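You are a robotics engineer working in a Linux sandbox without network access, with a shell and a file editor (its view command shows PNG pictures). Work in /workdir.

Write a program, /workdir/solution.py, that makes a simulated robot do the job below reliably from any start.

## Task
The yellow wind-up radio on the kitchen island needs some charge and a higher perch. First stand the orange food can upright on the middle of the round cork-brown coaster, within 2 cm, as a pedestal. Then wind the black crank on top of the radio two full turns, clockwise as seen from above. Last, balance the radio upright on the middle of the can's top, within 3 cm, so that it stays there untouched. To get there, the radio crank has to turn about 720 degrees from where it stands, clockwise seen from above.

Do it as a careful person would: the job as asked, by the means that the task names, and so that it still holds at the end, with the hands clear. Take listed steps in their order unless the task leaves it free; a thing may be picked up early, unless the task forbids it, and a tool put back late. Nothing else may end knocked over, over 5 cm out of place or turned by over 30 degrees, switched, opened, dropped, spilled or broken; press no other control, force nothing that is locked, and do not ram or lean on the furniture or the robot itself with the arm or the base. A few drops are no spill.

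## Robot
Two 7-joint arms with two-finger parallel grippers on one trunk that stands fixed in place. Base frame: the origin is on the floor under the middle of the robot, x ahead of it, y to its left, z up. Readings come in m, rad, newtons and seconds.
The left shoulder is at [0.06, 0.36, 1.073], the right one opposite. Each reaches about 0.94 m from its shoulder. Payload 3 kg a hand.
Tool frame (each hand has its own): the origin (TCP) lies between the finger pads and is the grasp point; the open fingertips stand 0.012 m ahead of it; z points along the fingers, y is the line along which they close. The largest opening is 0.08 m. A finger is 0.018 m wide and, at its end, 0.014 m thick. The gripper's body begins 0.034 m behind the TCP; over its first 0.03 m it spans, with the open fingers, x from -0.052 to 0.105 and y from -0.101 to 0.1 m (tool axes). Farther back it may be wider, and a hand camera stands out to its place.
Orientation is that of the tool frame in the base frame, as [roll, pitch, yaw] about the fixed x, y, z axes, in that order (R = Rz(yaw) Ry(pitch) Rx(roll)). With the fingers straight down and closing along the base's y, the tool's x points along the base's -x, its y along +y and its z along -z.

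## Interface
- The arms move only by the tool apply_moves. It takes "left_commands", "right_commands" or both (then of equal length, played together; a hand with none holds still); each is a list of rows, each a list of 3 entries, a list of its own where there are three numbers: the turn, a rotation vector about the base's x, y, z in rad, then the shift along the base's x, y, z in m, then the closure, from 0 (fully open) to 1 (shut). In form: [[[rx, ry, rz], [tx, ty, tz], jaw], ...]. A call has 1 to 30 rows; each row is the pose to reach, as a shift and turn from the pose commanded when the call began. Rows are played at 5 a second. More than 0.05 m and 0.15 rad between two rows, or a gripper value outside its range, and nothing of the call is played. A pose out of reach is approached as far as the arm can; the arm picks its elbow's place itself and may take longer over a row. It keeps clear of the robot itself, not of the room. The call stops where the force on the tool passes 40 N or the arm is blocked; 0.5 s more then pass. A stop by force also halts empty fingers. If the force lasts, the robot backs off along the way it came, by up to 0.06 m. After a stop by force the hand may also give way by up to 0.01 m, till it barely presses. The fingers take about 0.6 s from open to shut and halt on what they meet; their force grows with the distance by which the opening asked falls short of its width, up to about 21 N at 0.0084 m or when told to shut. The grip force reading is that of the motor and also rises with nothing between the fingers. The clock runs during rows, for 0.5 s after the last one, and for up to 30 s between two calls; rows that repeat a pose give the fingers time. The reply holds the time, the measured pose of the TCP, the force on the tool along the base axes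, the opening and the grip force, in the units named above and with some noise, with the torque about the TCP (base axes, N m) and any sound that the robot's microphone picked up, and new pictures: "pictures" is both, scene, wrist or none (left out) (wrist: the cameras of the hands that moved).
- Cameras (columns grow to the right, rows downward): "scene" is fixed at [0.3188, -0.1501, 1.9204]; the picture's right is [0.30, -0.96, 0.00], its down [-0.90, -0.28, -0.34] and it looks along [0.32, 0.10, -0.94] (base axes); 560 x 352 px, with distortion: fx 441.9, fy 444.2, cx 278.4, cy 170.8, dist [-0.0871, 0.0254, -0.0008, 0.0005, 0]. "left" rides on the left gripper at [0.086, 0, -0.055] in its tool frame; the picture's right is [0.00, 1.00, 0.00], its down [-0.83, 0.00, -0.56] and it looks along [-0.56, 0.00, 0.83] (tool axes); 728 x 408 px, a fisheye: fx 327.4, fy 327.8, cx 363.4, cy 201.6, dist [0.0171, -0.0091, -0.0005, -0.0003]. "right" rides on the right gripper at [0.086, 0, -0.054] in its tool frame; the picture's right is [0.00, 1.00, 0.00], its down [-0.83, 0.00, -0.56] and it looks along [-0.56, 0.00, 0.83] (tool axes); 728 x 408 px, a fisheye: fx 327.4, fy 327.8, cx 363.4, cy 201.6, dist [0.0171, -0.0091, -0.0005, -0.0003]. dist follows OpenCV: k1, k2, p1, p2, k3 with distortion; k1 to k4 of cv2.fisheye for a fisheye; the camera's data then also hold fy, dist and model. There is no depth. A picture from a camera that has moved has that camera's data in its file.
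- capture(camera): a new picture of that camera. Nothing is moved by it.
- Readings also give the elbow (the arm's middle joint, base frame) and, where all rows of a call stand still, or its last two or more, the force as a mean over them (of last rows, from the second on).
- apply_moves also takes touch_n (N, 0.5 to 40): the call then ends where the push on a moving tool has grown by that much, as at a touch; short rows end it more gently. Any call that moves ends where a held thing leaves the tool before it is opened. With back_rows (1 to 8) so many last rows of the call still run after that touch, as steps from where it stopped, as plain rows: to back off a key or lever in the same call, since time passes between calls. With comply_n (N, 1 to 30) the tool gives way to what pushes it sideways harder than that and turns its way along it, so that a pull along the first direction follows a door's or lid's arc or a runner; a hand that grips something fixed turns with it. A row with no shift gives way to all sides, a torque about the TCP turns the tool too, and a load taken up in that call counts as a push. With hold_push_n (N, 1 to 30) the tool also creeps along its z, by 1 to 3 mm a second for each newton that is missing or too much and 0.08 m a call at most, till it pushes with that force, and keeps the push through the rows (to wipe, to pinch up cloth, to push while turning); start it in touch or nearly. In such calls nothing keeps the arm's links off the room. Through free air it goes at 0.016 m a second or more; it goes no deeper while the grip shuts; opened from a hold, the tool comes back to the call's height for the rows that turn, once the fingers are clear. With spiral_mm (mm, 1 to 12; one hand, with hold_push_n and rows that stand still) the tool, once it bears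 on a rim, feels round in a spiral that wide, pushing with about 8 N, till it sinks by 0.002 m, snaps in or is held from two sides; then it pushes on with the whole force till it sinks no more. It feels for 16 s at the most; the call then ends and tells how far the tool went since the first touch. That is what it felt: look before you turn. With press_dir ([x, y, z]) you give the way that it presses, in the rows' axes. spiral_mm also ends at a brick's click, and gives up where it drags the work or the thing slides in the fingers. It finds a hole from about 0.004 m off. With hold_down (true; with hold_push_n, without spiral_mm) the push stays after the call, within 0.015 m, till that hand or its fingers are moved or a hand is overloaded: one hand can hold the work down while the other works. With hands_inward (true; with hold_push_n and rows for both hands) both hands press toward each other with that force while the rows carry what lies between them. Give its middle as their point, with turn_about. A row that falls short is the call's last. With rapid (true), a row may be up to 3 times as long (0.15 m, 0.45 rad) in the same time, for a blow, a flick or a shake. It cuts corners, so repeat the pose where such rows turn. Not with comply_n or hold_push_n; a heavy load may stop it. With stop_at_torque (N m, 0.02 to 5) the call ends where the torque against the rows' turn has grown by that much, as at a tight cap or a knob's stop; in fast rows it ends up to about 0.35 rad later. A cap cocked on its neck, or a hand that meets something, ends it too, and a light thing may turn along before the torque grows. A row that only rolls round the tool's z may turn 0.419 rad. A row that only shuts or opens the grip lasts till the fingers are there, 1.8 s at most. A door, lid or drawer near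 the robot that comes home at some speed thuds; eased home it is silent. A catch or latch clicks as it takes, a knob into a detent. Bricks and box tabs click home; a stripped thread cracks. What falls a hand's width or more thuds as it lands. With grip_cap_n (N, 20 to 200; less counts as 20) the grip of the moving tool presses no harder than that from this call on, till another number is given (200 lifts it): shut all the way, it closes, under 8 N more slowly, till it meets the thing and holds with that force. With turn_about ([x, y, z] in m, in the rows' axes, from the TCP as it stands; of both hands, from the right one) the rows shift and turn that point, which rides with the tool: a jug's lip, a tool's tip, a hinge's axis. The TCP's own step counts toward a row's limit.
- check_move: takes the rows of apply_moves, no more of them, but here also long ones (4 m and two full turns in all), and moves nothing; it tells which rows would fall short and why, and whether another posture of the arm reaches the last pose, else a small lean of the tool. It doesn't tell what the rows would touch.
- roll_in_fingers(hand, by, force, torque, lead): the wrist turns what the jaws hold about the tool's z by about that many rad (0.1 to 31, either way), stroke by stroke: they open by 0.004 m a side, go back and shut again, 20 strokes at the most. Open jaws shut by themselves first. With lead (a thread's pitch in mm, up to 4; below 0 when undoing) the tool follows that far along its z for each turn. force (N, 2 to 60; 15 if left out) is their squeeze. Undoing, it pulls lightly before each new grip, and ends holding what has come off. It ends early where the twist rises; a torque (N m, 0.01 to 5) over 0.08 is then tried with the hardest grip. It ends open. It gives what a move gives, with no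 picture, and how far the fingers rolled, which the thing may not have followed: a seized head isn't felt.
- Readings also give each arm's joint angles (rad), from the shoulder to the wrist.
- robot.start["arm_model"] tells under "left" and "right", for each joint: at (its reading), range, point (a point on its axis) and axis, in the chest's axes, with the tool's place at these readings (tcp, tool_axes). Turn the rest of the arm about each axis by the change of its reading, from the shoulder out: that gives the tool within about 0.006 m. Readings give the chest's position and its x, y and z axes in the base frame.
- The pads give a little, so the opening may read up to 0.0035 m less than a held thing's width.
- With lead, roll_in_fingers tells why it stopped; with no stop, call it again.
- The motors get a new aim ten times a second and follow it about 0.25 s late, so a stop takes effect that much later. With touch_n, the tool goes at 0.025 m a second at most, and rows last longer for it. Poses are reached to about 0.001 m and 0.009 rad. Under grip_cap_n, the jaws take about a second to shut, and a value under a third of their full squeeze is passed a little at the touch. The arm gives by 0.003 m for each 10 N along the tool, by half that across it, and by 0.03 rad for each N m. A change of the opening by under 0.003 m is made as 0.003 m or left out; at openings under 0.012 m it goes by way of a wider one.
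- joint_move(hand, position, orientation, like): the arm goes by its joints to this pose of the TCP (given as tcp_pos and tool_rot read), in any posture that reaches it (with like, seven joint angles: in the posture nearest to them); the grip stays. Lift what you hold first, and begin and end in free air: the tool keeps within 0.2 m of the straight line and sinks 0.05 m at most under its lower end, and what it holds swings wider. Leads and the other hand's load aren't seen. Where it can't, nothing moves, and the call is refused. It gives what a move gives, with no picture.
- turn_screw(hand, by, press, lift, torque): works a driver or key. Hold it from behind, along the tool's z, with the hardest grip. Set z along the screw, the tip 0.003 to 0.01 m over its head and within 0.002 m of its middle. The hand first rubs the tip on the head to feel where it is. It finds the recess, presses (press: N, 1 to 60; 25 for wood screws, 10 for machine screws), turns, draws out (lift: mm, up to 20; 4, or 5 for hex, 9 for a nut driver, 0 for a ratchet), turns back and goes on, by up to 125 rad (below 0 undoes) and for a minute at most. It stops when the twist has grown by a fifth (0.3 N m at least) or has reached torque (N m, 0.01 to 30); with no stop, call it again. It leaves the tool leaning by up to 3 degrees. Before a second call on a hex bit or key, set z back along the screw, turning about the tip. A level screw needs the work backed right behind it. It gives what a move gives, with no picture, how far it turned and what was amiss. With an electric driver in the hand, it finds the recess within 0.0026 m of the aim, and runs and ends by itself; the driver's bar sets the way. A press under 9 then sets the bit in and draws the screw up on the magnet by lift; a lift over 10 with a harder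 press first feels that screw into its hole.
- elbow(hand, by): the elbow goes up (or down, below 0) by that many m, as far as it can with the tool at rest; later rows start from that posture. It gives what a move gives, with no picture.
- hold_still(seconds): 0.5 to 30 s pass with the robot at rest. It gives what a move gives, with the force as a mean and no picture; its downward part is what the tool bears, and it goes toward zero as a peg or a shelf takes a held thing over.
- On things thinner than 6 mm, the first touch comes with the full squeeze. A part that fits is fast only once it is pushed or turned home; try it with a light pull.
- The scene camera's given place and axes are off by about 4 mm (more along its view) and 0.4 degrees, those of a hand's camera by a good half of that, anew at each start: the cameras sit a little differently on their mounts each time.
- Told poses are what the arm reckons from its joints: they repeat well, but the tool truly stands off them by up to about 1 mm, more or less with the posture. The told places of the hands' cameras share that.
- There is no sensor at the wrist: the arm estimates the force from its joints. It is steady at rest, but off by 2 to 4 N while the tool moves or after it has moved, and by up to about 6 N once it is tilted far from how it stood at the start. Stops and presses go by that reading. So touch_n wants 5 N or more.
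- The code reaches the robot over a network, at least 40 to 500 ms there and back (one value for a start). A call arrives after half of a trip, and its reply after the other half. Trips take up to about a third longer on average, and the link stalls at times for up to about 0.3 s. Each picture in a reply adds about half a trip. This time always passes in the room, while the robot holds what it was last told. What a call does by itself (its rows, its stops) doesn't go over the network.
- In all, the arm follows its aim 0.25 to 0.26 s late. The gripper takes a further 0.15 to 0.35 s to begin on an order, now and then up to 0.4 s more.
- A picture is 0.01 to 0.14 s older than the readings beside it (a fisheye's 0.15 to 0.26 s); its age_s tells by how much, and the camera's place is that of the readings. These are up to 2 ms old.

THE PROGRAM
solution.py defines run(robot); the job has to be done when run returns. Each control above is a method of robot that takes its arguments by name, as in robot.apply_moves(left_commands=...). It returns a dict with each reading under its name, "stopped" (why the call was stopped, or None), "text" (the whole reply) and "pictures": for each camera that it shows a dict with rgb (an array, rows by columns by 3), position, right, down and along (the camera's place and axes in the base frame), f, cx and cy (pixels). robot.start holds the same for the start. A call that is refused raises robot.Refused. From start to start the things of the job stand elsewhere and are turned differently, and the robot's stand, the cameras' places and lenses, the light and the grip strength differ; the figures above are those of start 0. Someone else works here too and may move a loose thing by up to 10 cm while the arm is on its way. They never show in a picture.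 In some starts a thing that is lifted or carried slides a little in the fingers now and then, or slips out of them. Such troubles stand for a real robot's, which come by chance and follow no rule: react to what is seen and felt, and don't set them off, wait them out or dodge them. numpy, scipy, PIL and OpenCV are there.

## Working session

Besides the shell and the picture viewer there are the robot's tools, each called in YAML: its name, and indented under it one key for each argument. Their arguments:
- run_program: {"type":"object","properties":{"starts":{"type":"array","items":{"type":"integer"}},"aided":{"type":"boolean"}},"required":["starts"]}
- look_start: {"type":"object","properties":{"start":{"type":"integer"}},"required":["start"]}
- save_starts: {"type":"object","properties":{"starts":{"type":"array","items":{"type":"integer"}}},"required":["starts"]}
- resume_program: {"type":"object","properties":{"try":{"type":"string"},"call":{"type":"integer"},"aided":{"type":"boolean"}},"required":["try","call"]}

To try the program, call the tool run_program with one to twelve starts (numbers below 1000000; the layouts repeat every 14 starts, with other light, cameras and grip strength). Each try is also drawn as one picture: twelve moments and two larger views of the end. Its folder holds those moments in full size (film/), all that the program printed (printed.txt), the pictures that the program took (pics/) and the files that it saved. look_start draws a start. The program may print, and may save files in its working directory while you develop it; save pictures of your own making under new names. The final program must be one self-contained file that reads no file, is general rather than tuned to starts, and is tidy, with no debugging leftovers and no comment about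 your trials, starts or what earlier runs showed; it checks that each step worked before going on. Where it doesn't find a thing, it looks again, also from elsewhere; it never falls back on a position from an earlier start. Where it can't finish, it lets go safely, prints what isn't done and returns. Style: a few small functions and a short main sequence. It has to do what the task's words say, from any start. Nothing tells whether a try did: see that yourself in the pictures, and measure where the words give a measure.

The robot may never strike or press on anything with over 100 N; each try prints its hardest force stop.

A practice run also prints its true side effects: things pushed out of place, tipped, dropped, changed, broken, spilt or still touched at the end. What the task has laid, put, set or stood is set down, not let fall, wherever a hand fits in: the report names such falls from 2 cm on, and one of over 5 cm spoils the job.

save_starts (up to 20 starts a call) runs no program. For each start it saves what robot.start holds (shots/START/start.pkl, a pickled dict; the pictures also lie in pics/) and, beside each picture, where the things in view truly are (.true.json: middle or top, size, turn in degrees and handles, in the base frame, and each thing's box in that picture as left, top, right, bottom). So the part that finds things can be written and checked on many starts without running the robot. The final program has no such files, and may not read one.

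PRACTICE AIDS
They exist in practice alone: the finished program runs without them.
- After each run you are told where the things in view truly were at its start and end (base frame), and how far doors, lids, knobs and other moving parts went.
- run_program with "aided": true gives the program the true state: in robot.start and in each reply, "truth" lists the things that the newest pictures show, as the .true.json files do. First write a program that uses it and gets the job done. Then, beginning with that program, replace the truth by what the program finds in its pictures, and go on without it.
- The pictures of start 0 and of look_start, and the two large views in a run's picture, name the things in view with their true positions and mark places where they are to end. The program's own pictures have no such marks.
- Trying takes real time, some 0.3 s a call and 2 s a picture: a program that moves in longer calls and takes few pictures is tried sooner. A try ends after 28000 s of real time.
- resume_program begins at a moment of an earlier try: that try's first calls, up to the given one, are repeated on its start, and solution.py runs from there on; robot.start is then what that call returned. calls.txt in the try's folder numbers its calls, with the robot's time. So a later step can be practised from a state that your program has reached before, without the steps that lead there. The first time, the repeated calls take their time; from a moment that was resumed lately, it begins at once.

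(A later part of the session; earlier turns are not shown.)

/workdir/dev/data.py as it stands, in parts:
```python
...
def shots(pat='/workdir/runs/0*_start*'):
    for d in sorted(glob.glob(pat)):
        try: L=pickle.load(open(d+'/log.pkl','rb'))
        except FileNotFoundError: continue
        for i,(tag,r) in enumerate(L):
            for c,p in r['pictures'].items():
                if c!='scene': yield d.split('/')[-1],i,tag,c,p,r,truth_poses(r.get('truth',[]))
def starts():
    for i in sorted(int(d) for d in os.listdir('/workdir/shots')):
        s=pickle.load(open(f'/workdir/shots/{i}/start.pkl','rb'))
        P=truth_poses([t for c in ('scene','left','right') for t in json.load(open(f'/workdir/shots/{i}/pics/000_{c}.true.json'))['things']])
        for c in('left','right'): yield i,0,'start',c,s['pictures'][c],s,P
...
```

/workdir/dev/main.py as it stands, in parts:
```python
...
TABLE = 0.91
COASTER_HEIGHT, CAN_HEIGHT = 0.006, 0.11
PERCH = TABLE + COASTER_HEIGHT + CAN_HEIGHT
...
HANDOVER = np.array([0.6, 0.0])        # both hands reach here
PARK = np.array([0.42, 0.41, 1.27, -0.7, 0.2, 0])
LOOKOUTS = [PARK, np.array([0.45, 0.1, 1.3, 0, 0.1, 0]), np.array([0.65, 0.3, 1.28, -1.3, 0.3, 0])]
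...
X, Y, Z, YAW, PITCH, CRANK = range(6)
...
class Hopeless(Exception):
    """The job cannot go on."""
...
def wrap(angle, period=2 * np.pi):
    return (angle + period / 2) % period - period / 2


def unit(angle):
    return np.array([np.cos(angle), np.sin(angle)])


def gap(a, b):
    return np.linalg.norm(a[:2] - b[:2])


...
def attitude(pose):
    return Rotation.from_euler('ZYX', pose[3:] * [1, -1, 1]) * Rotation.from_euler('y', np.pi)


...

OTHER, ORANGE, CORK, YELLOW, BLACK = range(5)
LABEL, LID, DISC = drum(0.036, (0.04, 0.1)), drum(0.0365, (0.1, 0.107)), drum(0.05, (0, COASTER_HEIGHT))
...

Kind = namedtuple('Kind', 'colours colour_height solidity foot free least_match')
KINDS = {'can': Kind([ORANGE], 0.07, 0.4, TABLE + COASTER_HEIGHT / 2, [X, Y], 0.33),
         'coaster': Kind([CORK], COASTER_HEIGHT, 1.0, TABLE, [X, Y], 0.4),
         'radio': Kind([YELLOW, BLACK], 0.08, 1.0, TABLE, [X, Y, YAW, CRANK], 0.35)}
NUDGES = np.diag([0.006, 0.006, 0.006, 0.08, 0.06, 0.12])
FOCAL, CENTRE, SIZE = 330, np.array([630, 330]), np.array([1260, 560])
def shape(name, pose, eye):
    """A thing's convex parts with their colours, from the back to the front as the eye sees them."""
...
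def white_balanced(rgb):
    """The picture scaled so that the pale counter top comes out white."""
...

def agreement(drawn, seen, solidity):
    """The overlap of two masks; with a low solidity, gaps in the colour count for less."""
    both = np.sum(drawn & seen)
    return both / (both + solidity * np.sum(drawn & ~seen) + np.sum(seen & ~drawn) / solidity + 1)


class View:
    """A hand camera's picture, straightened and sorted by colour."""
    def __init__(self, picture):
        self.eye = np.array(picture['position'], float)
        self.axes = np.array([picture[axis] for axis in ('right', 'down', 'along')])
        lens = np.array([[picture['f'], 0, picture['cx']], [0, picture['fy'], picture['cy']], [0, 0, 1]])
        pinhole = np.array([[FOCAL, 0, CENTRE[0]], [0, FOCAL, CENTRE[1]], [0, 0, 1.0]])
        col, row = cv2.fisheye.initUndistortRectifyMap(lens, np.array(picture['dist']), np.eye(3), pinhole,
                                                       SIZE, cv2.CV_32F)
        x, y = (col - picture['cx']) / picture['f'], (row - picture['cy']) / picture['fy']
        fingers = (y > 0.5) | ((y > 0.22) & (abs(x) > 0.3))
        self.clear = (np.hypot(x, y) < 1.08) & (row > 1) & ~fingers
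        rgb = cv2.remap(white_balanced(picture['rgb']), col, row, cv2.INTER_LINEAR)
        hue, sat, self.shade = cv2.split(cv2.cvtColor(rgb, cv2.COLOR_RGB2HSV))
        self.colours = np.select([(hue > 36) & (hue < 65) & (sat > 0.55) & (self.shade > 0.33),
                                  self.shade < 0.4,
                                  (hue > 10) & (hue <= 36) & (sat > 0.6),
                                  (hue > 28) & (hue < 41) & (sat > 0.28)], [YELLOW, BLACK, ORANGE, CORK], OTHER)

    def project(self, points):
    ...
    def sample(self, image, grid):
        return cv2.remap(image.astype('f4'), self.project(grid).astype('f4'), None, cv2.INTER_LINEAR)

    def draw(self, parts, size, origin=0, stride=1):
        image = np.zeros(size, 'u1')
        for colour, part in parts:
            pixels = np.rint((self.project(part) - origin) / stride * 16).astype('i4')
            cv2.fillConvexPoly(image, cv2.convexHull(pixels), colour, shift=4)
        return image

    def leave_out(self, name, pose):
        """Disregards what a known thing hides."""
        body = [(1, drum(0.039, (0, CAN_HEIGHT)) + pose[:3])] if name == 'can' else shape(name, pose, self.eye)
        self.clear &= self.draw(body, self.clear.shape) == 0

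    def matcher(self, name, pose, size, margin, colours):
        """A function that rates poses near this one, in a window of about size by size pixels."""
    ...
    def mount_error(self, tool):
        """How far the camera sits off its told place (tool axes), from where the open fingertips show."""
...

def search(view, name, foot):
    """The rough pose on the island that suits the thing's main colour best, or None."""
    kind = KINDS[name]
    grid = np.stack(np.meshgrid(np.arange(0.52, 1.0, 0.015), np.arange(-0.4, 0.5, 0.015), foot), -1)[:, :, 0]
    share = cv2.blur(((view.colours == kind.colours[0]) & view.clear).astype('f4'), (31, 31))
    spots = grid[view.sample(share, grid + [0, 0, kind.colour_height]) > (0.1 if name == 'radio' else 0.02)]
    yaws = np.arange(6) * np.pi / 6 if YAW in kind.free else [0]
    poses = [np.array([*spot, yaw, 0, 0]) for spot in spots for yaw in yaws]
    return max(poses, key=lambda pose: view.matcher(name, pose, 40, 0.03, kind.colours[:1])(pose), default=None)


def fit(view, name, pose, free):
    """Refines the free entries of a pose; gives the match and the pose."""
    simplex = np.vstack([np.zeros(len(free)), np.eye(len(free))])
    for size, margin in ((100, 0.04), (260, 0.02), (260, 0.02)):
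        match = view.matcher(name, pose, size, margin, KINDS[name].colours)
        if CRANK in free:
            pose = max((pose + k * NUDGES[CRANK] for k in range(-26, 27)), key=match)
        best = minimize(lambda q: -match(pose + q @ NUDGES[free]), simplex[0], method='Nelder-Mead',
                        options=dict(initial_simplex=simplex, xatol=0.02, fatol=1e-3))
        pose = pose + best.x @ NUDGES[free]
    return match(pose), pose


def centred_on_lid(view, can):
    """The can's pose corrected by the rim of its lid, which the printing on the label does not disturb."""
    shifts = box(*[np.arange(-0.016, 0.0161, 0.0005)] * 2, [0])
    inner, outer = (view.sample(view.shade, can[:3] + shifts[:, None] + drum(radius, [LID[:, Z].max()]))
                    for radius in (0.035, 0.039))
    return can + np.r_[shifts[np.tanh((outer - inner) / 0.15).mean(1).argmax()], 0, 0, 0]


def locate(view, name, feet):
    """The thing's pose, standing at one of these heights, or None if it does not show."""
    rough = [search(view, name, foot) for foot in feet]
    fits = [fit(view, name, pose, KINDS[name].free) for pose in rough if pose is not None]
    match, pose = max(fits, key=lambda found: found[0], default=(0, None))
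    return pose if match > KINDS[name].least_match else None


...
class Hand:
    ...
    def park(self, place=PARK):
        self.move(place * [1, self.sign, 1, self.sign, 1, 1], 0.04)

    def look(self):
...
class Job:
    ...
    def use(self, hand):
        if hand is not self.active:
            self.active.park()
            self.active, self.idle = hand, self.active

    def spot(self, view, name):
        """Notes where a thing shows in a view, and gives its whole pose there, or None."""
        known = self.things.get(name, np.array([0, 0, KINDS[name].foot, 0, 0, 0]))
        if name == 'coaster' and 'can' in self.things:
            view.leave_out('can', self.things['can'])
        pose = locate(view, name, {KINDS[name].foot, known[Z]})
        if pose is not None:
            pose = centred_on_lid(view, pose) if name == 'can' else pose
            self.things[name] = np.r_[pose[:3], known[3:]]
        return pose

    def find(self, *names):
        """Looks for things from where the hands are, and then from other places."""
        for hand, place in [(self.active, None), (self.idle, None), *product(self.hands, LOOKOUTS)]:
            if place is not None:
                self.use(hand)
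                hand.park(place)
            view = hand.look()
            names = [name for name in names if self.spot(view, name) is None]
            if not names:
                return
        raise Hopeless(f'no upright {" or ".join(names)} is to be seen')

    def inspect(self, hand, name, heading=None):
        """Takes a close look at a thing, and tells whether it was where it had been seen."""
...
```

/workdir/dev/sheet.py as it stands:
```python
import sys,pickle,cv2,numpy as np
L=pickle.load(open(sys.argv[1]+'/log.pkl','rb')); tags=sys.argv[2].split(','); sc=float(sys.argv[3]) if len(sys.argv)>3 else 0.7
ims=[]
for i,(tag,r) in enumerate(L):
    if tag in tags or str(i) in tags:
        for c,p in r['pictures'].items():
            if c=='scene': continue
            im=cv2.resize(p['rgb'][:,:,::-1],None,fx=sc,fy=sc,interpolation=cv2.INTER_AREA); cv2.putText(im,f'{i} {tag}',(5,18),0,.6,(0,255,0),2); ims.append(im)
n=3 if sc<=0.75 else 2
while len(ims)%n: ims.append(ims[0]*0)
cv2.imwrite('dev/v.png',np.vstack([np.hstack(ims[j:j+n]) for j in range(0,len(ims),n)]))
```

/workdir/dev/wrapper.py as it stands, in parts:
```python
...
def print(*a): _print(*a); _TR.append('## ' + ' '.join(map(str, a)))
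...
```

```bash
cd /workdir; head -32 runs/013_start0/trace.txt | cut -c1-230; echo; sed -n 1,45p runs/013_start3/trace.txt | cut -c1-210
```

```text
1 2.4 r park [ 0.42 -0.41  1.27] F[-0.3 -0.7  0.9] w0.08
2 4.8 l park [0.42  0.409 1.269] F[-0.4  0.3 -0.5] w0.08
3 5.6 r find/look [ 0.42 -0.41  1.27] F[-1.  -0.2  1.4] w0.08 pic0 ca[0.592 -0.059 0.910 0 0 0] co[0.726 0.085 0.910 0 0 0] ra[0.770 -0.195 0.910 -90 0 -0]
      fit can 0.75 [0.591 -0.060 0.913 0 0 0] err[-1.4 -0.9 3.0 0.0 0.0 0.0]
      lid [0.587 -0.066 0.913 0 0 0] err[-5.4 -7.4 3.0 0.0 0.0 0.0]
      fit coaster 0.63 [0.716 0.080 0.910 0 0 0] err[-9.8 -5.1 0.0 0.0 0.0 0.0]
      fit radio 0.59 [0.775 -0.195 0.910 90 0 -181] err[5.2 -0.3 0.0 -0.4 0.0 -0.6]
4 7.0 r stand_can/inspect/use/park [ 0.42 -0.41  1.27] F[-1.  -0.3  1.4] w0.08
5 11.0 l stand_can/inspect [ 0.571 -0.053  1.124] F[-1.   0.8  0.6] w0.08
6 11.8 l stand_can/inspect/look [ 0.571 -0.053  1.124] F[-0.3  0.1  0.1] w0.08 pic1 ca[0.592 -0.059 0.910 0 0 0] co[0.726 0.085 0.910 0 0 0] ra[0.770 -0.195 0.910 -90 0 -0]
      fit can 0.22 [0.422 -0.247 0.913 0 0 0] err[-169.9 -187.7 3.0 0.0 0.0 0.0]
7 12.8 l stand_can/inspect/find/look [ 0.571 -0.053  1.124] F[-0.4  0.1  0.4] w0.08 pic2 ca[0.592 -0.059 0.910 0 0 0] co[0.726 0.085 0.910 0 0 0] ra[0.770 -0.195 0.910 -90 0 -0]
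      fit can 0.22 [0.421 -0.248 0.913 0 0 0] err[-171.1 -188.7 3.0 0.0 0.0 0.0]
8 13.8 r stand_can/inspect/find/look [ 0.42 -0.41  1.27] F[0.3 0.3 0.4] w0.08 pic3 ca[0.592 -0.059 0.910 0 0 0] co[0.726 0.085 0.910 0 0 0] ra[0.770 -0.195 0.910 -90 0 -0]
      fit can 0.74 [0.590 -0.058 0.913 0 0 0] err[-1.7 0.6 3.0 0.0 0.0 0.0]
      lid [0.586 -0.067 0.913 0 0 0] err[-5.7 -7.9 3.0 0.0 0.0 0.0]
9 14.8 l stand_can/inspect/find/look [ 0.571 -0.053  1.124] F[-0.2  0.  -0.1] w0.08 pic4 ca[0.592 -0.059 0.910 0 0 0] co[0.726 0.085 0.910 0 0 0] ra[0.770 -0.195 0.910 -90 0 -0]
      fit coaster 0.97 [0.728 0.087 0.910 0 0 0] err[1.5 2.3 0.0 0.0 0.0 0.0]
10 15.7 l stand_can/inspect [ 0.571 -0.054  1.123] F[-0.2  1.3  0.2] w0.08
11 16.5 l stand_can/inspect/look [ 0.571 -0.054  1.123] F[0.  1.4 0. ] w0.08 pic5 ca[0.592 -0.059 0.910 0 0 0] co[0.726 0.085 0.910 0 0 0] ra[0.770 -0.195 0.910 -90 0 -0]
      fit can 0.22 [0.421 -0.250 0.913 0 0 0] err[-171.2 -190.7 3.0 0.0 0.0 0.0]
12 17.5 l stand_can/inspect/find/look [ 0.571 -0.054  1.123] F[-0.5  1.2 -0.1] w0.08 pic6 ca[0.592 -0.059 0.910 0 0 0] co[0.726 0.085 0.910 0 0 0] ra[0.770 -0.195 0.910 -90 0 -0]
      fit can 0.22 [0.418 -0.249 0.913 0 0 0] err[-174.0 -189.5 3.0 0.0 0.0 0.0]
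13 18.4 r stand_can/inspect/find/look [ 0.42 -0.41  1.27] F[0.3 0.1 0.4] w0.08 pic7 ca[0.592 -0.059 0.910 0 0 0] co[0.726 0.085 0.910 0 0 0] ra[0.770 -0.195 0.910 -90 0 -0]
      fit can 0.72 [0.590 -0.063 0.913 0 0 0] err[-1.5 -4.2 3.0 0.0 0.0 0.0]
      lid [0.586 -0.067 0.913 0 0 0] err[-5.5 -7.7 3.0 0.0 0.0 0.0]
14 19.4 l stand_can/inspect/find/look [ 0.571 -0.054  1.123] F[-0.1  1.1  0. ] w0.08 pic8 ca[0.592 -0.059 0.910 0 0 0] co[0.726 0.085 0.910 0 0 0] ra[0.770 -0.195 0.910 -90 0 -0]
      fit coaster 0.97 [0.728 0.088 0.910 0 0 0] err[2.1 2.8 0.0 0.0 0.0 0.0]
15 20.4 l stand_can/inspect [ 0.571 -0.054  1.123] F[ 0.1  1.1 -0.2] w0.08
16 21.2 l stand_can/inspect/look [ 0.571 -0.054  1.123] F[-0.1  1.2 -0.2] w0.08 pic9 ca[0.592 -0.059 0.910 0 0 0] co[0.726 0.085 0.910 0 0 0] ra[0.770 -0.195 0.910 -90 0 -0]
      fit can 0.22 [0.420 -0.250 0.913 0 0 0] err[-172.0 -190.7 3.0 0.0 0.0 0.0]
17 22.1 l stand_can/inspect/find/look [ 0.571 -0.054  1.123] F[-0.2  1.3  0. ] w0.08 pic10 ca[0.592 -0.059 0.910 0 0 0] co[0.726 0.085 0.910 0 0 0] ra[0.770 -0.195 0.910 -90 0 -0]

1 2.4 r park [ 0.42  -0.409  1.27 ] F[ 0.5 -0.5 -1.3] w0.08
2 4.9 l park [0.42  0.41  1.269] F[-1.6 -0.8 -1.1] w0.08
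3 5.9 r find/look [ 0.42 -0.41  1.27] F[ 0.5 -1.2 -0.9] w0.08 pic0 ca[0.655 -0.134 0.910 0 0 0] co[0.758 0.254 0.910 0 0 0] ra[0.767 -0.223 0.910 -90 0 -0]
      fit can 0.57 [0.656 -0.135 0.913 0 0 0] err[0.7 -1.4 3.0 0.0 0.0 0.0]
      lid [0.648 -0.142 0.913 0 0 0] err[-7.3 -7.9 3.0 0.0 0.0 0.0]
      fit coaster 0.90 [0.748 0.248 0.910 0 0 0] err[-10.0 -6.2 0.0 0.0 0.0 0.0]
      fit radio 0.54 [0.767 -0.226 0.910 89 0 186] err[-0.4 -3.4 0.0 -1.3 0.0 6.3]
4 7.3 r stand_can/inspect/use/park [ 0.42 -0.41  1.27] F[ 0.5 -1.3 -0.9] w0.08
5 12.1 l stand_can/inspect [ 0.626 -0.123  1.122] F[-0.4  2.2 -0.9] w0.08
6 13.0 l stand_can/inspect/look [ 0.626 -0.123  1.121] F[-0.7  1.1 -1.1] w0.08 pic1 ca[0.655 -0.134 0.910 0 0 0] co[0.758 0.254 0.910 0 0 0] ra[0.767 -0.223 0.910 -90 0 -0]
      fit can 0.58 [0.654 -0.133 0.913 0 0 0] err[-1.1 0.5 3.0 0.0 0.0 0.0]
      lid [0.656 -0.133 0.913 0 0 0] err[1.4 1.0 3.0 0.0 0.0 0.0]
      fit coaster 0.02 [0.935 -0.245 0.910 0 0 0] err[177.0 -499.1 0.0 0.0 0.0 0.0]
7 14.1 l stand_can/inspect/find/look [ 0.626 -0.123  1.121] F[-0.7  1.1 -1.2] w0.08 pic2 ca[0.655 -0.134 0.910 0 0 0] co[0.758 0.254 0.910 0 0 0] ra[0.767 -0.223 0.910 -90 0 -0]
      fit coaster 0.02 [0.932 -0.244 0.910 0 0 0] err[174.4 -497.5 0.0 0.0 0.0 0.0]
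8 15.2 r stand_can/inspect/find/look [ 0.42 -0.41  1.27] F[-0.4 -2.3 -0.2] w0.08 pic3 ca[0.655 -0.134 0.910 0 0 0] co[0.758 0.254 0.910 0 0 0] ra[0.767 -0.223 0.910 -90 0 -0]
      fit coaster 0.89 [0.748 0.248 0.910 0 0 0] err[-9.8 -6.1 0.0 0.0 0.0 0.0]
9 16.5 l stand_can/take/go [ 0.651 -0.129  1.077] F[-1.6 -0.2  0.5] w0.08
10 20.6 l stand_can/take [ 0.657 -0.133  0.996] F[-1.   0.  -0.1] w0.08
11 21.6 l stand_can/take/look [ 0.657 -0.133  0.996] F[-1.  -0.1 -0.1] w0.08 pic4 ca[0.566 -0.092 0.910 0 0 0] co[0.758 0.254 0.910 0 0 0] ra[0.767 -0.223 0.910 -90 0 -0]
      fit can 0.00 [0.656 -0.133 0.913 0 0 0] err[90.4 -41.0 3.0 0.0 0.0 0.0]
## Trying again: the can is no longer between the fingers
12 22.9 l let_go/release [ 0.657 -0.133  0.996] F[-0.9 -0.1  0. ] w0.08
13 24.8 l let_go/release [ 0.651 -0.129  1.074] F[-1.5 -1.3 -1.7] w0.08
14 25.9 l stand_can/inspect [ 0.634 -0.114  1.122] F[-0.8 -1.1 -2.8] w0.08
15 26.8 l stand_can/inspect/look [ 0.634 -0.114  1.121] F[-0.9 -1.3 -3.3] w0.08 pic5 ca[0.566 -0.092 0.910 0 0 0] co[0.758 0.254 0.910 0 0 0] ra[0.767 -0.223 0.910 -90 0 -0]
      fit can 0.24 [0.513 -0.289 0.913 0 0 0] err[-52.6 -196.6 3.0 0.0 0.0 0.0]
16 27.9 l stand_can/inspect/find/look [ 0.634 -0.114  1.121] F[-0.9 -1.4 -3.3] w0.08 pic6 ca[0.566 -0.092 0.910 0 0 0] co[0.758 0.254 0.910 0 0 0] ra[0.767 -0.223 0.910 -90 0 -0]
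      fit can 0.24 [0.514 -0.288 0.913 0 0 0] err[-52.3 -196.0 3.0 0.0 0.0 0.0]
17 29.1 r stand_can/inspect/find/look [ 0.42 -0.41  1.27] F[ 0.8 -2.2 -0.8] w0.08 pic7 ca[0.566 -0.092 0.910 0 0 0] co[0.758 0.254 0.910 0 0 0] ra[0.767 -0.223 0.910 -90 0 -0]
      fit can 0.57 [0.568 -0.095 0.913 0 0 0] err[2.3 -2.8 3.0 0.0 0.0 0.0]
      lid [0.561 -0.102 0.913 0 0 0] err[-5.2 -9.8 3.0 0.0 0.0 0.0]
18 30.2 l stand_can/inspect/find/look [ 0.634 -0.114  1.121] F[-0.8 -1.4 -3.2] w0.08 pic8 ca[0.566 -0.092 0.910 0 0 0] co[0.758 0.254 0.910 0 0 0] ra[0.767 -0.223 0.910 -90 0 -0]
      fit coaster 0.02 [0.754 -0.205 0.910 0 0 0] err[-4.0 -459.0 0.0 0.0 0.0 0.0]
19 31.3 r stand_can/inspect/find/look [ 0.42 -0.41  1.27] F[ 0.9 -2.3 -0.7] w0.08 pic9 ca[0.566 -0.092 0.910 0 0 0] co[0.758 0.254 0.910 0 0 0] ra[0.767 -0.223 0.910 -90 0 -0]
      fit coaster 0.89 [0.748 0.248 0.910 0 0 0] err[-9.9 -5.7 0.0 0.0 0.0 0.0]
20 33.0 l stand_can/inspect [ 0.546 -0.088  1.122] F[-1.2 -1.  -0.1] w0.08
21 33.9 l stand_can/inspect/look [ 0.546 -0.088  1.123] F[-0.5 -0.1 -0.7] w0.08 pic10 ca[0.566 -0.092 0.910 0 0 0] co[0.758 0.254 0.910 0 0 0] ra[0.767 -0.223 0.910 -90 0 -0]
      fit can 0.24 [0.629 -0.261 0.913 0 0 0] err[63.0 -168.8 3.0 0.0 0.0 0.0]
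22 35.0 l stand_can/inspect/find/look [ 0.546 -0.088  1.123] F[-0.5 -0.2 -0.5] w0.08 pic11 ca[0.566 -0.092 0.910 0 0 0] co[0.758 0.254 0.910 0 0 0] ra[0.767 -0.223 0.910 -90 0 -0]
      fit can 0.24 [0.630 -0.262 0.913 0 0 0] err[63.9 -169.8 3.0 0.0 0.0 0.0]
23 36.1 r stand_can/inspect/find/look [ 0.42 -0.41  1.27] F[ 0.  -1.7  1.2] w0.08 pic12 ca[0.566 -0.092 0.910 0 0 0] co[0.758 0.254 0.910 0 0 0] ra[0.767 -0.223 0.910 -90 0 -0]
      fit can 0.60 [0.569 -0.092 0.913 0 0 0] err[2.9 -0.1 3.0 0.0 0.0 0.0]
      lid [0.561 -0.102 0.913 0 0 0] err[-5.1 -9.6 3.0 0.0 0.0 0.0]
24 37.3 l stand_can/inspect/find/look [ 0.546 -0.088  1.123] F[-0.5 -0.2 -0.6] w0.08 pic13 ca[0.566 -0.092 0.910 0 0 0] co[0.758 0.254 0.910 0 0 0] ra[0.767 -0.223 0.910 -90 0 -0]
```

```bash
cd /workdir; python dev/sheet.py runs/013_start3 "0,1,4,5,10,12" 0.73; cd dev; python - <<'E'
from main import *; import data
np.set_printoptions(precision=1,suppress=True,linewidth=170)
def tool(r,c):
    class R: start=r
    return Hand(R,c).pose
for run in ('013_start0','013_start3'):
    print(run,[(i,c[0],(View(p).mount_error(tool(r,c))[:2]*1e3).round(1).tolist()) for d,i,tag,c,p,r,P in list(data.shots('/workdir/runs/'+run))[:12]])
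E
```

```text
013_start0 [(0, 'r', [-1.5, -1.9]), (1, 'l', [-2.2, 3.4]), (2, 'l', [-2.1, 3.4]), (3, 'r', [-1.7, -1.9]), (4, 'l', [-2.2, 3.4]), (5, 'l', [-2.7, 3.5]), (6, 'l', [-2.5, 3.6]), (7, 'r', [-1.7, -1.9]), (8, 'l', [-2.7, 3.6]), (9, 'l', [-2.7, 3.6]), (10, 'l', [-2.7, 3.6]), (11, 'r', [-1.5, -1.9])]
013_start3 [(0, 'r', [0.3, -3.0]), (1, 'l', [1.3, -1.0]), (2, 'l', [1.3, -1.0]), (3, 'r', [0.3, -3.1]), (4, 'l', [1.3, -1.3]), (5, 'l', [1.1, -1.4]), (6, 'l', [1.1, -1.4]), (7, 'r', [0.3, -3.1]), (8, 'l', [1.1, -1.5]), (9, 'r', [0.3, -3.1]), (10, 'l', [1.3, -1.2]), (11, 'l', [1.4, -1.3])]
```

View /workdir/dev/v.png

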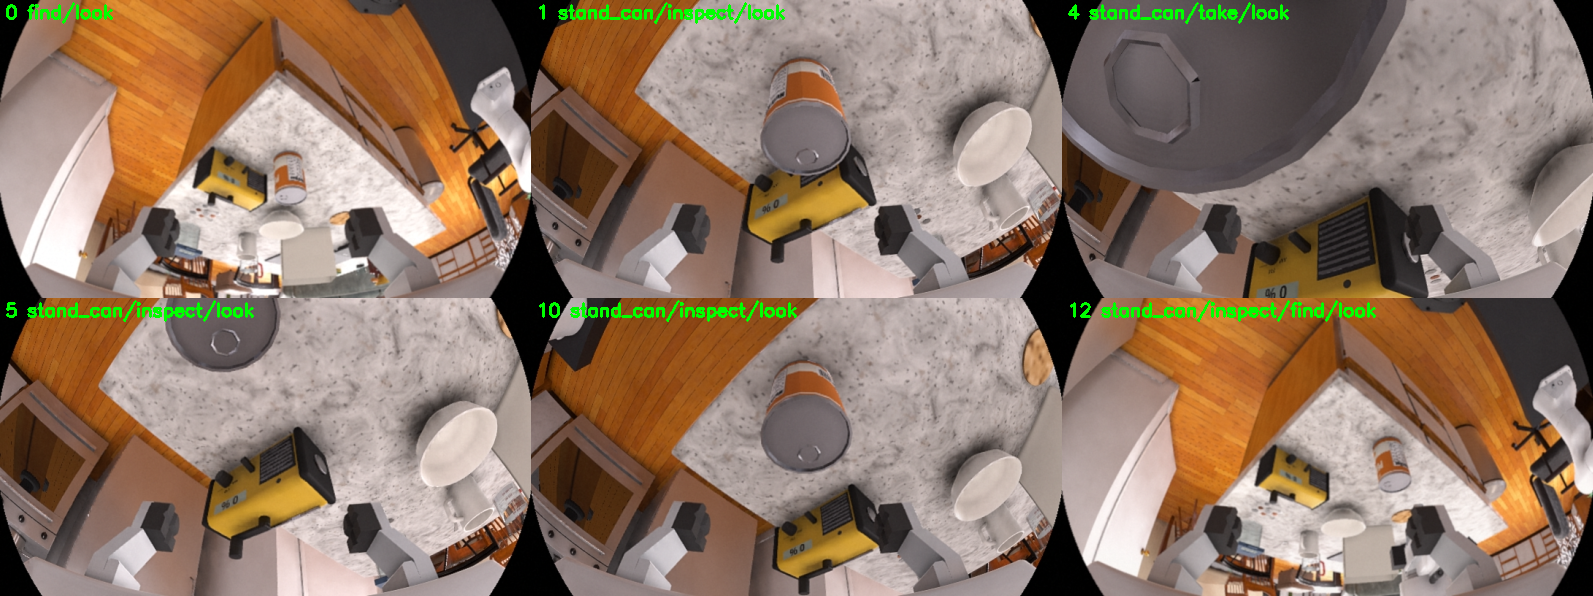

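```bash
cd /workdir/dev; python - <<'E'
from main import *; import data, main
np.set_printoptions(precision=1,suppress=True,linewidth=170)
rows=[]
for d,i,tag,c,p,r,P in list(data.starts())+[x for x in data.shots('/workdir/runs/010*') if x[2] in('can hover','can grip','can stood')]:
    if 'can' not in P: continue
    v=View(p)
    lens=np.array([[p['f'],0,p['cx']],[0,p['fy'],p['cy']],[0,0,1]]); pin=np.array([[FOCAL,0,CENTRE[0]],[0,FOCAL,CENTRE[1]],[0,0,1.]])
    col,row=cv2.fisheye.initUndistortRectifyMap(lens,np.array(p['dist']),np.eye(3),pin,SIZE,cv2.CV_32F)
    hsv=cv2.cvtColor(cv2.remap(cv2.blur(white_balanced(p['rgb']),(3,3)),col,row,1),cv2.COLOR_RGB2HSV)
    m=v.draw(shape('can',P['can'],v.eye),v.clear.shape)==ORANGE
    o=(v.colours==ORANGE)&v.clear
    a=hsv[o&m]; f=hsv[o&~cv2.dilate(m.astype('u1'),np.ones((41,41))).astype(bool)]
    if len(a)<50 or len(f)<3000: continue
    rows.append([*np.percentile(a[:,0],[10,50,90]),*np.percentile(f[:,0],[10,50,90]),np.median(a[:,1])*100,np.median(f[:,1])*100,(a[:,0]<27.8).mean()*100,(f[:,0]<27.8).mean()*100,(a[:,0]<np.median(f[:,0])-2).mean()*100,(f[:,0]<np.median(f[:,0])-2).mean()*100])
R=np.array(rows); print(len(R),'can p10/50/90  floor p10/50/90  sat can/floor   fixed: can%/floor%   relative: can%/floor%')
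for q in (0,5,25,50,75,95,100): print(q,np.percentile(R,q,axis=0))
E
```

```text
133 can p10/50/90  floor p10/50/90  sat can/floor   fixed: can%/floor%   relative: can%/floor%
0 [22.1 23.4 24.2 25.  27.9 29.9 64.  76.5 46.1  2.2 36.5  2.5]
5 [23.3 24.3 25.  25.8 29.  30.9 68.2 77.9 97.5  6.  86.6 10.8]
25 [ 24.   25.2  25.8  26.4  29.3  31.4  72.6  79.2 100.   15.1 100.   14.4]
50 [ 24.6  25.6  26.2  26.7  29.6  31.7  76.1  80.3 100.   19.2 100.   16.3]
75 [ 25.1  26.1  26.7  27.2  29.8  32.   77.7  81.4 100.   23.4 100.   17.6]
95 [ 25.7  26.8  27.6  28.3  30.3  32.6  79.7  83.  100.   28.  100.   20.6]
100 [ 26.4  28.4  31.6  28.9  30.8  34.1  81.6  84.7 100.   47.1 100.   23.9]
```

```bash
cd /workdir/dev; python - <<'E'
s=open('main.py').read()
def rep(a,b):
    global s
    assert s.count(a)==1,(s.count(a),a); s=s.replace(a,b)
rep("""        hue, sat, self.shade = cv2.split(cv2.cvtColor(rgb, cv2.COLOR_RGB2HSV))
        self.colours = np.select([(hue > 36) & (hue < 65) & (sat > 0.55) & (self.shade > 0.33),
                                  self.shade < 0.4,
                                  (hue > 10) & (hue <= 36) & (sat > 0.6),
                                  (hue > 28) & (hue < 41) & (sat > 0.28)], [YELLOW, BLACK, ORANGE, CORK], OTHER)
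""","""        self.shade, self.colours = rgb.max(2), colour_classes(rgb)
""")
rep("def agreement(",'''def colour_classes(rgb):
    hue, sat, val = cv2.split(cv2.cvtColor(rgb, cv2.COLOR_RGB2HSV))
    yellow = (hue > 36) & (hue < 65) & (sat > 0.55) & (val > 0.33)
    orange = (hue > 10) & (hue <= 36) & (sat > 0.6)
    wood = orange & (cv2.blur(orange * np.where(hue > 28, 1.0, -0.4), (41, 41)) > 0)    # less red than the can
    cork = (hue > 28) & (hue < 41) & (sat > 0.28)
    return np.select([yellow, val < 0.4, wood, orange, cork], [YELLOW, BLACK, OTHER, ORANGE, CORK], OTHER)


def agreement(''')
rep("PARK = np.array([0.42, 0.41, 1.27, -0.7, 0.2, 0])","PARK = np.array([0.44, 0.41, 1.3, -0.7, 0.4, 0])")
rep("""    return pose if match > KINDS[name].least_match else None
""","""    if match < KINDS[name].least_match:
        return None
    return centred_on_lid(view, pose) if name == 'can' and gap(view.eye, pose) < 0.23 else pose
""")
rep("""            pose = centred_on_lid(view, pose) if name == 'can' else pose
""","")
rep('''        """Looks for things from where the hands are, and then from other places."""
        for hand, place in [(self.active, None), (self.idle, None), *product(self.hands, LOOKOUTS)]:
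            if place is not None:
                self.use(hand)
                hand.park(place)
            view = hand.look()
            names = [name for name in names if self.spot(view, name) is None]
            if not names:
                return
        raise Hopeless(f'no upright {" or ".join(names)} is to be seen')
''','''        """Looks for things from where the hands are, then from other places; gives what the first look showed."""
        sightings = []
        for hand, place in [(self.active, None), (self.idle, None), *product(self.hands, LOOKOUTS)]:
            if place is not None:
                self.use(hand)
                hand.park(place)
            view = hand.look()
            sightings.append({name: self.spot(view, name) for name in names})
            names = [name for name in names if sightings[-1][name] is None]
            if not names:
                return sightings[0]
        raise Hopeless(f'no upright {" or ".join(names)} is to be seen')
''')
rep("""        view = hand.look()
        seen = self.spot(view, name)
        if seen is None:
            self.find(name)
        if name == 'can' and (seen is None or self.spot(view, 'coaster') is None):
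            self.find('coaster')
""","""        seen = self.find(*(('can', 'coaster') if name == 'can' else (name,)))[name]
""")
open('main.py','w').write(s)
E
cat > ev.py <<'E'
"""ev.py GLOB [tagfilter] : locate everything in logged pictures, by distance"""
import main; from main import *; import data, sys, time, os
from multiprocessing import Pool
cv2.setNumThreads(1)
np.set_printoptions(precision=1,suppress=True,linewidth=170)
def tool(r,c):
    class R: start=r
    return Hand(R,c).pose
def items(pats):
    out=[]
    for pat in pats.split(','):
        src=[x for x in data.starts() if x[0]<14 or 100<=x[0]<114] if pat=='start' else data.shots('/workdir/runs/'+pat)
        last={}
        for x in src:
            d,i,tag,c,p,r,P=x; k=(d,c,tuple(np.round(r[c+'_tcp_pos'],2)),str({n:v.round(2) for n,v in P.items()}))
            if k in last: continue
            last[k]=1; out.append(x)
    return out
def err_of(j):
    d,i,tag,c,p,r,P=I[j]; t=tool(r,c)
    return View(p).mount_error(t) if r[c+'_grip_width']>0.079 and t[2]>PERCH+0.04 else None
def view_of(j):
    d,i,tag,c,p,r,P=I[j]; v=View(p); t=tool(r,c)
    es=[E[k] for k in range(j+1) if I[k][0]==d and I[k][3]==c and E[k] is not None]
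    if es: v.eye-=attitude(t).apply(np.median(es,0))
    return v,t
def job(j):
    d,i,tag,c,p,r,P=I[j]; out=[]
    if r[c+'_grip_width']<0.079 or 'take' in tag: return out
    v,t=view_of(j)
    for name in ('radio','can','coaster'):
        if name not in P: continue
        if name=='coaster' and 'can' in P: v.leave_out('can',P['can'])
        if name=='can' and 'radio' in P and P['radio'][2]>1: continue
        foot=KINDS[name].foot if P[name][2]<0.93 else P[name][2]
        top=P[name][:3]+[0,0,KINDS[name].colour_height]; vis=v.sample(v.clear,top[None,None])[0,0]>.5 or name=='coaster' and gap(P[name],t)<0.1
        rough=search(v,name,foot); m,pose=fit(v,name,rough,KINDS[name].free) if rough is not None else (0,P[name]+1)
        close=gap(t,P[name])<0.11 and t[2]<P[name][2]+0.27
        if name=='can' and gap(v.eye,pose)<0.23: pose=centred_on_lid(v,pose)
        e=pose-P[name]; k=np.round(e[3]/np.pi); e[3]-=k*np.pi; e[5]=wrap(e[5]-k*np.pi)
        out.append((name,close,vis,(str(d)[-11:],i,c[0]),np.r_[e[:2]@unit(t[3])*-1e3,e[:2]@unit(t[3]+np.pi/2)*1e3,np.degrees(e[[3,5]]),m*100,np.degrees(t[4])]))
    return out
def load(pats):
    global I,E
    I=items(pats)
    with Pool(2) as pool: E=pool.map(err_of,range(len(I)))
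if __name__=='__main__':
    load(sys.argv[1])
    with Pool(2) as pool: R=sum(pool.map(job,range(len(I))),[])
    for name in KINDS:
      for close in (True,False):
        S=[x for x in R if x[0]==name and x[1]==close]; A=np.array([x[4] for x in S])
        if not len(S): continue
        tol=5 if close else 30; acc=A[:,4]>KINDS[name].least_match*100
        good=(np.abs(A[:,:2]).max(1)<tol)&((np.abs(A[:,2:4]).max(1)<tol)|(not close))
        print(name,'close' if close else 'far',len(A),'good',(good&acc).sum(),'mean',A[good,:5].mean(0),'std',A[good,:5].std(0),'low',np.sort(A[good,4])[:5])
        for x in [x for x,g,a in zip(S,good,acc) if a and not g][:8]: print('    wrong',x[3],x[4])
        for x in [x for x,g,a in zip(S,good,acc) if not a and (close or x[2])][:6]: print('    missed',x[3],x[4])
E
time python ev.py 'start,010*,013*'
```

```text
can close 18 good 13 mean [ 0.3 -0.1  0.   0.  72.5] std [ 1.7  0.9  0.   0.  12.8] low [50.4 55.9 58.1 58.4 65.6]
    wrong ('010_start11', 1, 'r') [ 5.6 -4.9  0.   0.  57.2  4.8]
    wrong ('010_start3', 1, 'l') [ 6.9  7.5  0.   0.  81.  10. ]
    missed ('010_start0', 1, 'l') [-110.  -186.2    0.     0.    23.8    0.1]
    missed ('010_start3', 4, 'l') [ -27.7 -192.2    0.     0.    13.6    9.8]
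    missed ('013_start3', 5, 'l') [  10.5 -104.     0.     0.    22.5    5.2]
can far 107 good 74 mean [ 0.  -0.7  0.   0.  62.3] std [ 2.8  4.   0.   0.  14.1] low [23.1 26.9 36.5 39.5 44.4]
    wrong ('2', 0, 'r') [ -50.  -200.6    0.     0.    53.4   -0. ]
    wrong ('4', 0, 'r') [  15.6 -302.9    0.     0.    63.9   -0. ]
    wrong ('11', 0, 'r') [ 173.5 -256.4    0.     0.    68.1   -0. ]
    wrong ('12', 0, 'r') [  76.  -392.8    0.     0.    74.5    0.1]
    wrong ('106', 0, 'r') [ -90.1 -428.7    0.     0.    55.3   -0. ]
    wrong ('108', 0, 'r') [  32.9 -255.6    0.     0.    56.    -0. ]
    wrong ('010_start0', 13, 'r') [ 267.7 -346.7    0.     0.    36.6   -0.3]
    wrong ('010_start1', 7, 'r') [-135.1 -396.6    0.     0.    56.    -0.1]
    missed ('100', 0, 'l') [-0.6  2.3  0.   0.  23.1  0. ]
coaster close 11 good 6 mean [ 0.2 -0.3  0.   0.  91.8] std [0.9 0.7 0.  0.  2.1] low [89.  89.7 91.9 91.9 92.7]
    missed ('010_start0', 24, 'l') [-59.5  46.6   0.    0.    8.5  -0. ]
    missed ('010_start11', 24, 'l') [-170.5   68.8    0.     0.     1.8   -0.1]
    missed ('010_start2', 18, 'r') [-194.1  -63.     0.     0.     3.9   -0.1]
    missed ('010_start3', 28, 'l') [-9.6 43.9  0.   0.   3.9 -0.1]
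    missed ('010_start5', 24, 'l') [-282.7   70.5    0.     0.     2.     0.3]
coaster far 124 good 106 mean [ 0.6 -1.3  0.   0.  86.7] std [ 3.7  2.7  0.   0.  12.4] low [33.4 36.3 40.9 55.1 55.5]
    missed ('7', 0, 'r') [  5.3 -35.8   0.    0.   17.7  -0.1]
radio close 41 good 33 mean [-0.1 -0.4  0.1 -0.6 66.8] std [1.5 0.7 1.1 1.9 6.4] low [55.9 56.4 56.9 57.2 58.9]
    wrong ('010_start0', 18, 'l') [ 87.1   9.3 -12.8 107.6  46.1   0.1]
    wrong ('010_start0', 24, 'l') [ 85.9  -1.    2.5 -81.5  41.   -0. ]
    wrong ('010_start11', 18, 'l') [ 87.2  -6.3   9.3 -32.9  46.6  -0.2]
    wrong ('010_start11', 24, 'l') [ 89.5  -1.6   1.5 131.6  44.1  -0.1]
    wrong ('010_start3', 22, 'l') [ 82.2   2.4  -2.  142.2  44.3   0.2]
    wrong ('010_start3', 28, 'l') [ 83.2   2.1  -1.9 142.8  43.8  -0.1]
    wrong ('010_start5', 7, 'r') [ 3.  -0.8 -1.2 -5.1 64.2 19.9]
    wrong ('010_start5', 18, 'l') [ 82.8   2.5  -3.2 156.3  47.7   0.1]
radio far 94 good 72 mean [-0.1 -5.1 -4.1 -1.7 56.6] std [ 8.3  8.2 22.  57.7  7.3] low [36.7 36.7 39.2 39.2 40.3]
    wrong ('9', 0, 'l') [ 30.3 -32.8  60.3 137.   38.6   0. ]
    wrong ('10', 0, 'l') [ -36.1   26.6   63.8 -157.8   53.7   -0. ]
    wrong ('103', 0, 'l') [ 30.6 -30.2  59.7 132.3  36.5   0. ]
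    wrong ('106', 0, 'l') [-26.  -32.7 -55.6  84.   40.9  -0. ]
    wrong ('107', 0, 'r') [  21.6  -38.   -86.9 -163.8   37.5    0.1]
    wrong ('111', 0, 'r') [  25.6  -35.   -87.2 -163.5   36.2    0.1]
    wrong ('010_start11', 6, 'r') [ -45.1    6.    56.2 -160.4   53.5   10.2]
    wrong ('010_start3', 1, 'l') [-32.8   5.3 -26.5  48.2  47.1  10. ]
real	0m26.017s
user	0m46.206s
sys	0m0.415s
```

```bash
cd /workdir/dev; cat > show.py <<'E'
from main import *; import data, sys
PAL=np.array([[200,200,200],[0,110,255],[120,180,220],[0,255,255],[0,0,0],[30,60,110]],'u1')
def tile(p,marks=(),txt=''):
    v=View(p); lens=np.array([[p['f'],0,p['cx']],[0,p['fy'],p['cy']],[0,0,1]]); pin=np.array([[FOCAL,0,CENTRE[0]],[0,FOCAL,CENTRE[1]],[0,0,1.]])
    col,row=cv2.fisheye.initUndistortRectifyMap(lens,np.array(p['dist']),np.eye(3),pin,SIZE,cv2.CV_32F)
    im=cv2.remap(p['rgb'][:,:,::-1].copy(),col,row,1); cl=PAL[v.colours]; cl[~v.clear]//=2
    for name,pose in marks:
        l=v.draw([(c+1,q) for c,q in shape(name,pose,v.eye)],v.clear.shape); e=cv2.morphologyEx(l,cv2.MORPH_GRADIENT,np.ones((3,3)))>0; im[e]=cl[e]=(255,0,255)
    out=cv2.resize(np.hstack([im,cl]),None,fx=.55,fy=.55,interpolation=cv2.INTER_AREA); cv2.putText(out,txt,(5,20),0,.6,(0,255,0),2); return out
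def get(d,i,c):
    for x in (data.starts() if d.isdigit() else data.shots('/workdir/runs/'+d)):
        if str(x[0])==d and x[1]==int(i) and x[3][0]==c: return x
if __name__=='__main__':
    name=sys.argv[1]; ims=[]
    for a in sys.argv[2:]:
        d,i,tag,c,p,r,P=get(*a.split(':')); v=View(p)
        if name=='coaster': v.leave_out('can',P['can'])
        q=search(v,name,P[name][2]); m,q=fit(v,name,q,KINDS[name].free) if q is not None else (0,P[name])
        ims.append(tile(p,[(name,q)],f'{a} {m:.2f}'))
    cv2.imwrite('v.png',np.vstack(ims))
E
python show.py can 12:0:r 4:0:r 010_start0:1:l 010_start3:1:l
```

```text
(no output)
```

View /workdir/dev/v.png

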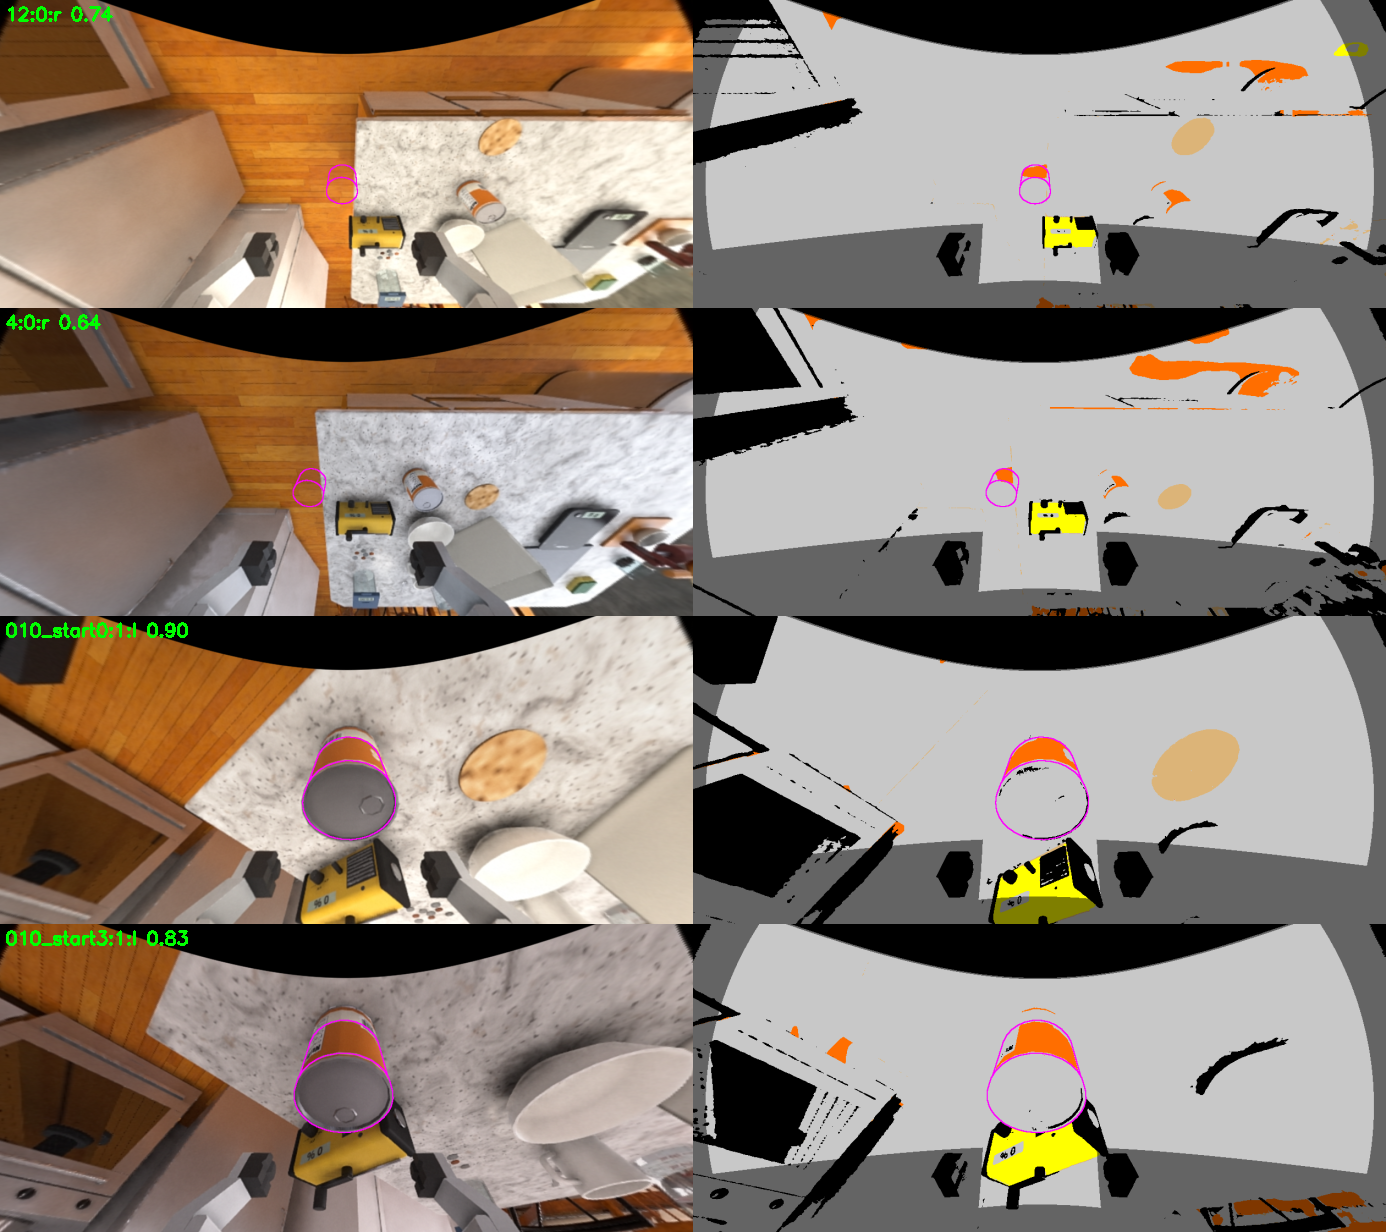

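```bash
cd /workdir/dev; python - <<'E'
s=open('main.py').read()
def rep(a,b):
    global s
    assert s.count(a)==1,(s.count(a),a); s=s.replace(a,b)
rep("OTHER, ORANGE, CORK, YELLOW, BLACK = range(5)","OTHER, ORANGE, CORK, YELLOW, BLACK, WOOD = range(6)")
rep("[YELLOW, BLACK, OTHER, ORANGE, CORK]","[YELLOW, BLACK, WOOD, ORANGE, CORK]")
a=s.index("def search("); b=s.index("def fit(")
s=s[:a]+'''def search(view, name, foot):
    """The rough pose on the island that suits the thing's main colour best, or None."""
    kind = KINDS[name]
    grid = np.stack(np.meshgrid(np.arange(0.52, 1.0, kind.step), np.arange(-0.4, 0.5, kind.step), foot), -1)[:, :, 0]

    def share(colour, height):
        mask = (view.colours == colour) & view.clear
        return view.sample(cv2.blur(mask.astype('f4'), (31, 31)), grid + [0, 0, height])
    likely = share(kind.colours[0], kind.colour_height) > 0.02
    if name == 'can':
        likely &= np.maximum(share(WOOD, 0), share(WOOD, CAN_HEIGHT)) < 0.15
    yaws = np.arange(6) * np.pi / 6 if YAW in kind.free else [0]
    poses = [np.array([*spot, yaw, 0, 0]) for spot in grid[likely] for yaw in yaws]
    return max(poses, key=lambda pose: view.matcher(name, pose, 60, 0.08, kind.colours[:1])(pose), default=None)


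'''+s[b:]
rep("solidity foot free least_match","solidity foot step free least_match")
rep("TABLE + COASTER_HEIGHT / 2, [X, Y]","TABLE + COASTER_HEIGHT / 2, 0.01, [X, Y]")
rep("1.0, TABLE, [X, Y], 0.4","1.0, TABLE, 0.01, [X, Y], 0.4")
rep("1.0, TABLE, [X, Y, YAW","1.0, TABLE, 0.02, [X, Y, YAW")
open('main.py','w').write(s)
E
python - <<'E'
from main import *; import ev, data
ev.load('010*,013*'); ims=[]
for j,(d,i,tag,c,p,r,P) in enumerate(ev.I):
    if 'can' in P and r[c+'_grip_width']>0.079 and gap(np.array(r[c+'_tcp_pos']),P['can'])<0.04 and 1.06<r[c+'_tcp_pos'][2]<1.13:
        v,t=ev.view_of(j); g=np.stack(np.meshgrid(np.arange(-.05,.05,.0005),np.arange(-.05,.05,.0005),.107),-1)[:,:,0]@Rotation.from_euler('z',t[3]+np.pi).as_matrix().T
        im=cv2.cvtColor(np.clip(v.sample(v.shade,P['can'][:3]+g)*220,0,255).astype('u1'),cv2.COLOR_GRAY2BGR)
        for rr in (70,78): cv2.circle(im,(100,100),rr,(255,0,255),1)
        cv2.putText(im,f'{d[2:]} {i}',(2,12),0,.4,(0,200,0),1); ims.append(im)
while len(ims)%6: ims.append(ims[0]*0)
cv2.imwrite('v.png',cv2.resize(np.vstack([np.hstack(ims[j:j+6]) for j in range(0,len(ims),6)]),None,fx=1.3,fy=1.3))
E
```

```text
(no output)
```

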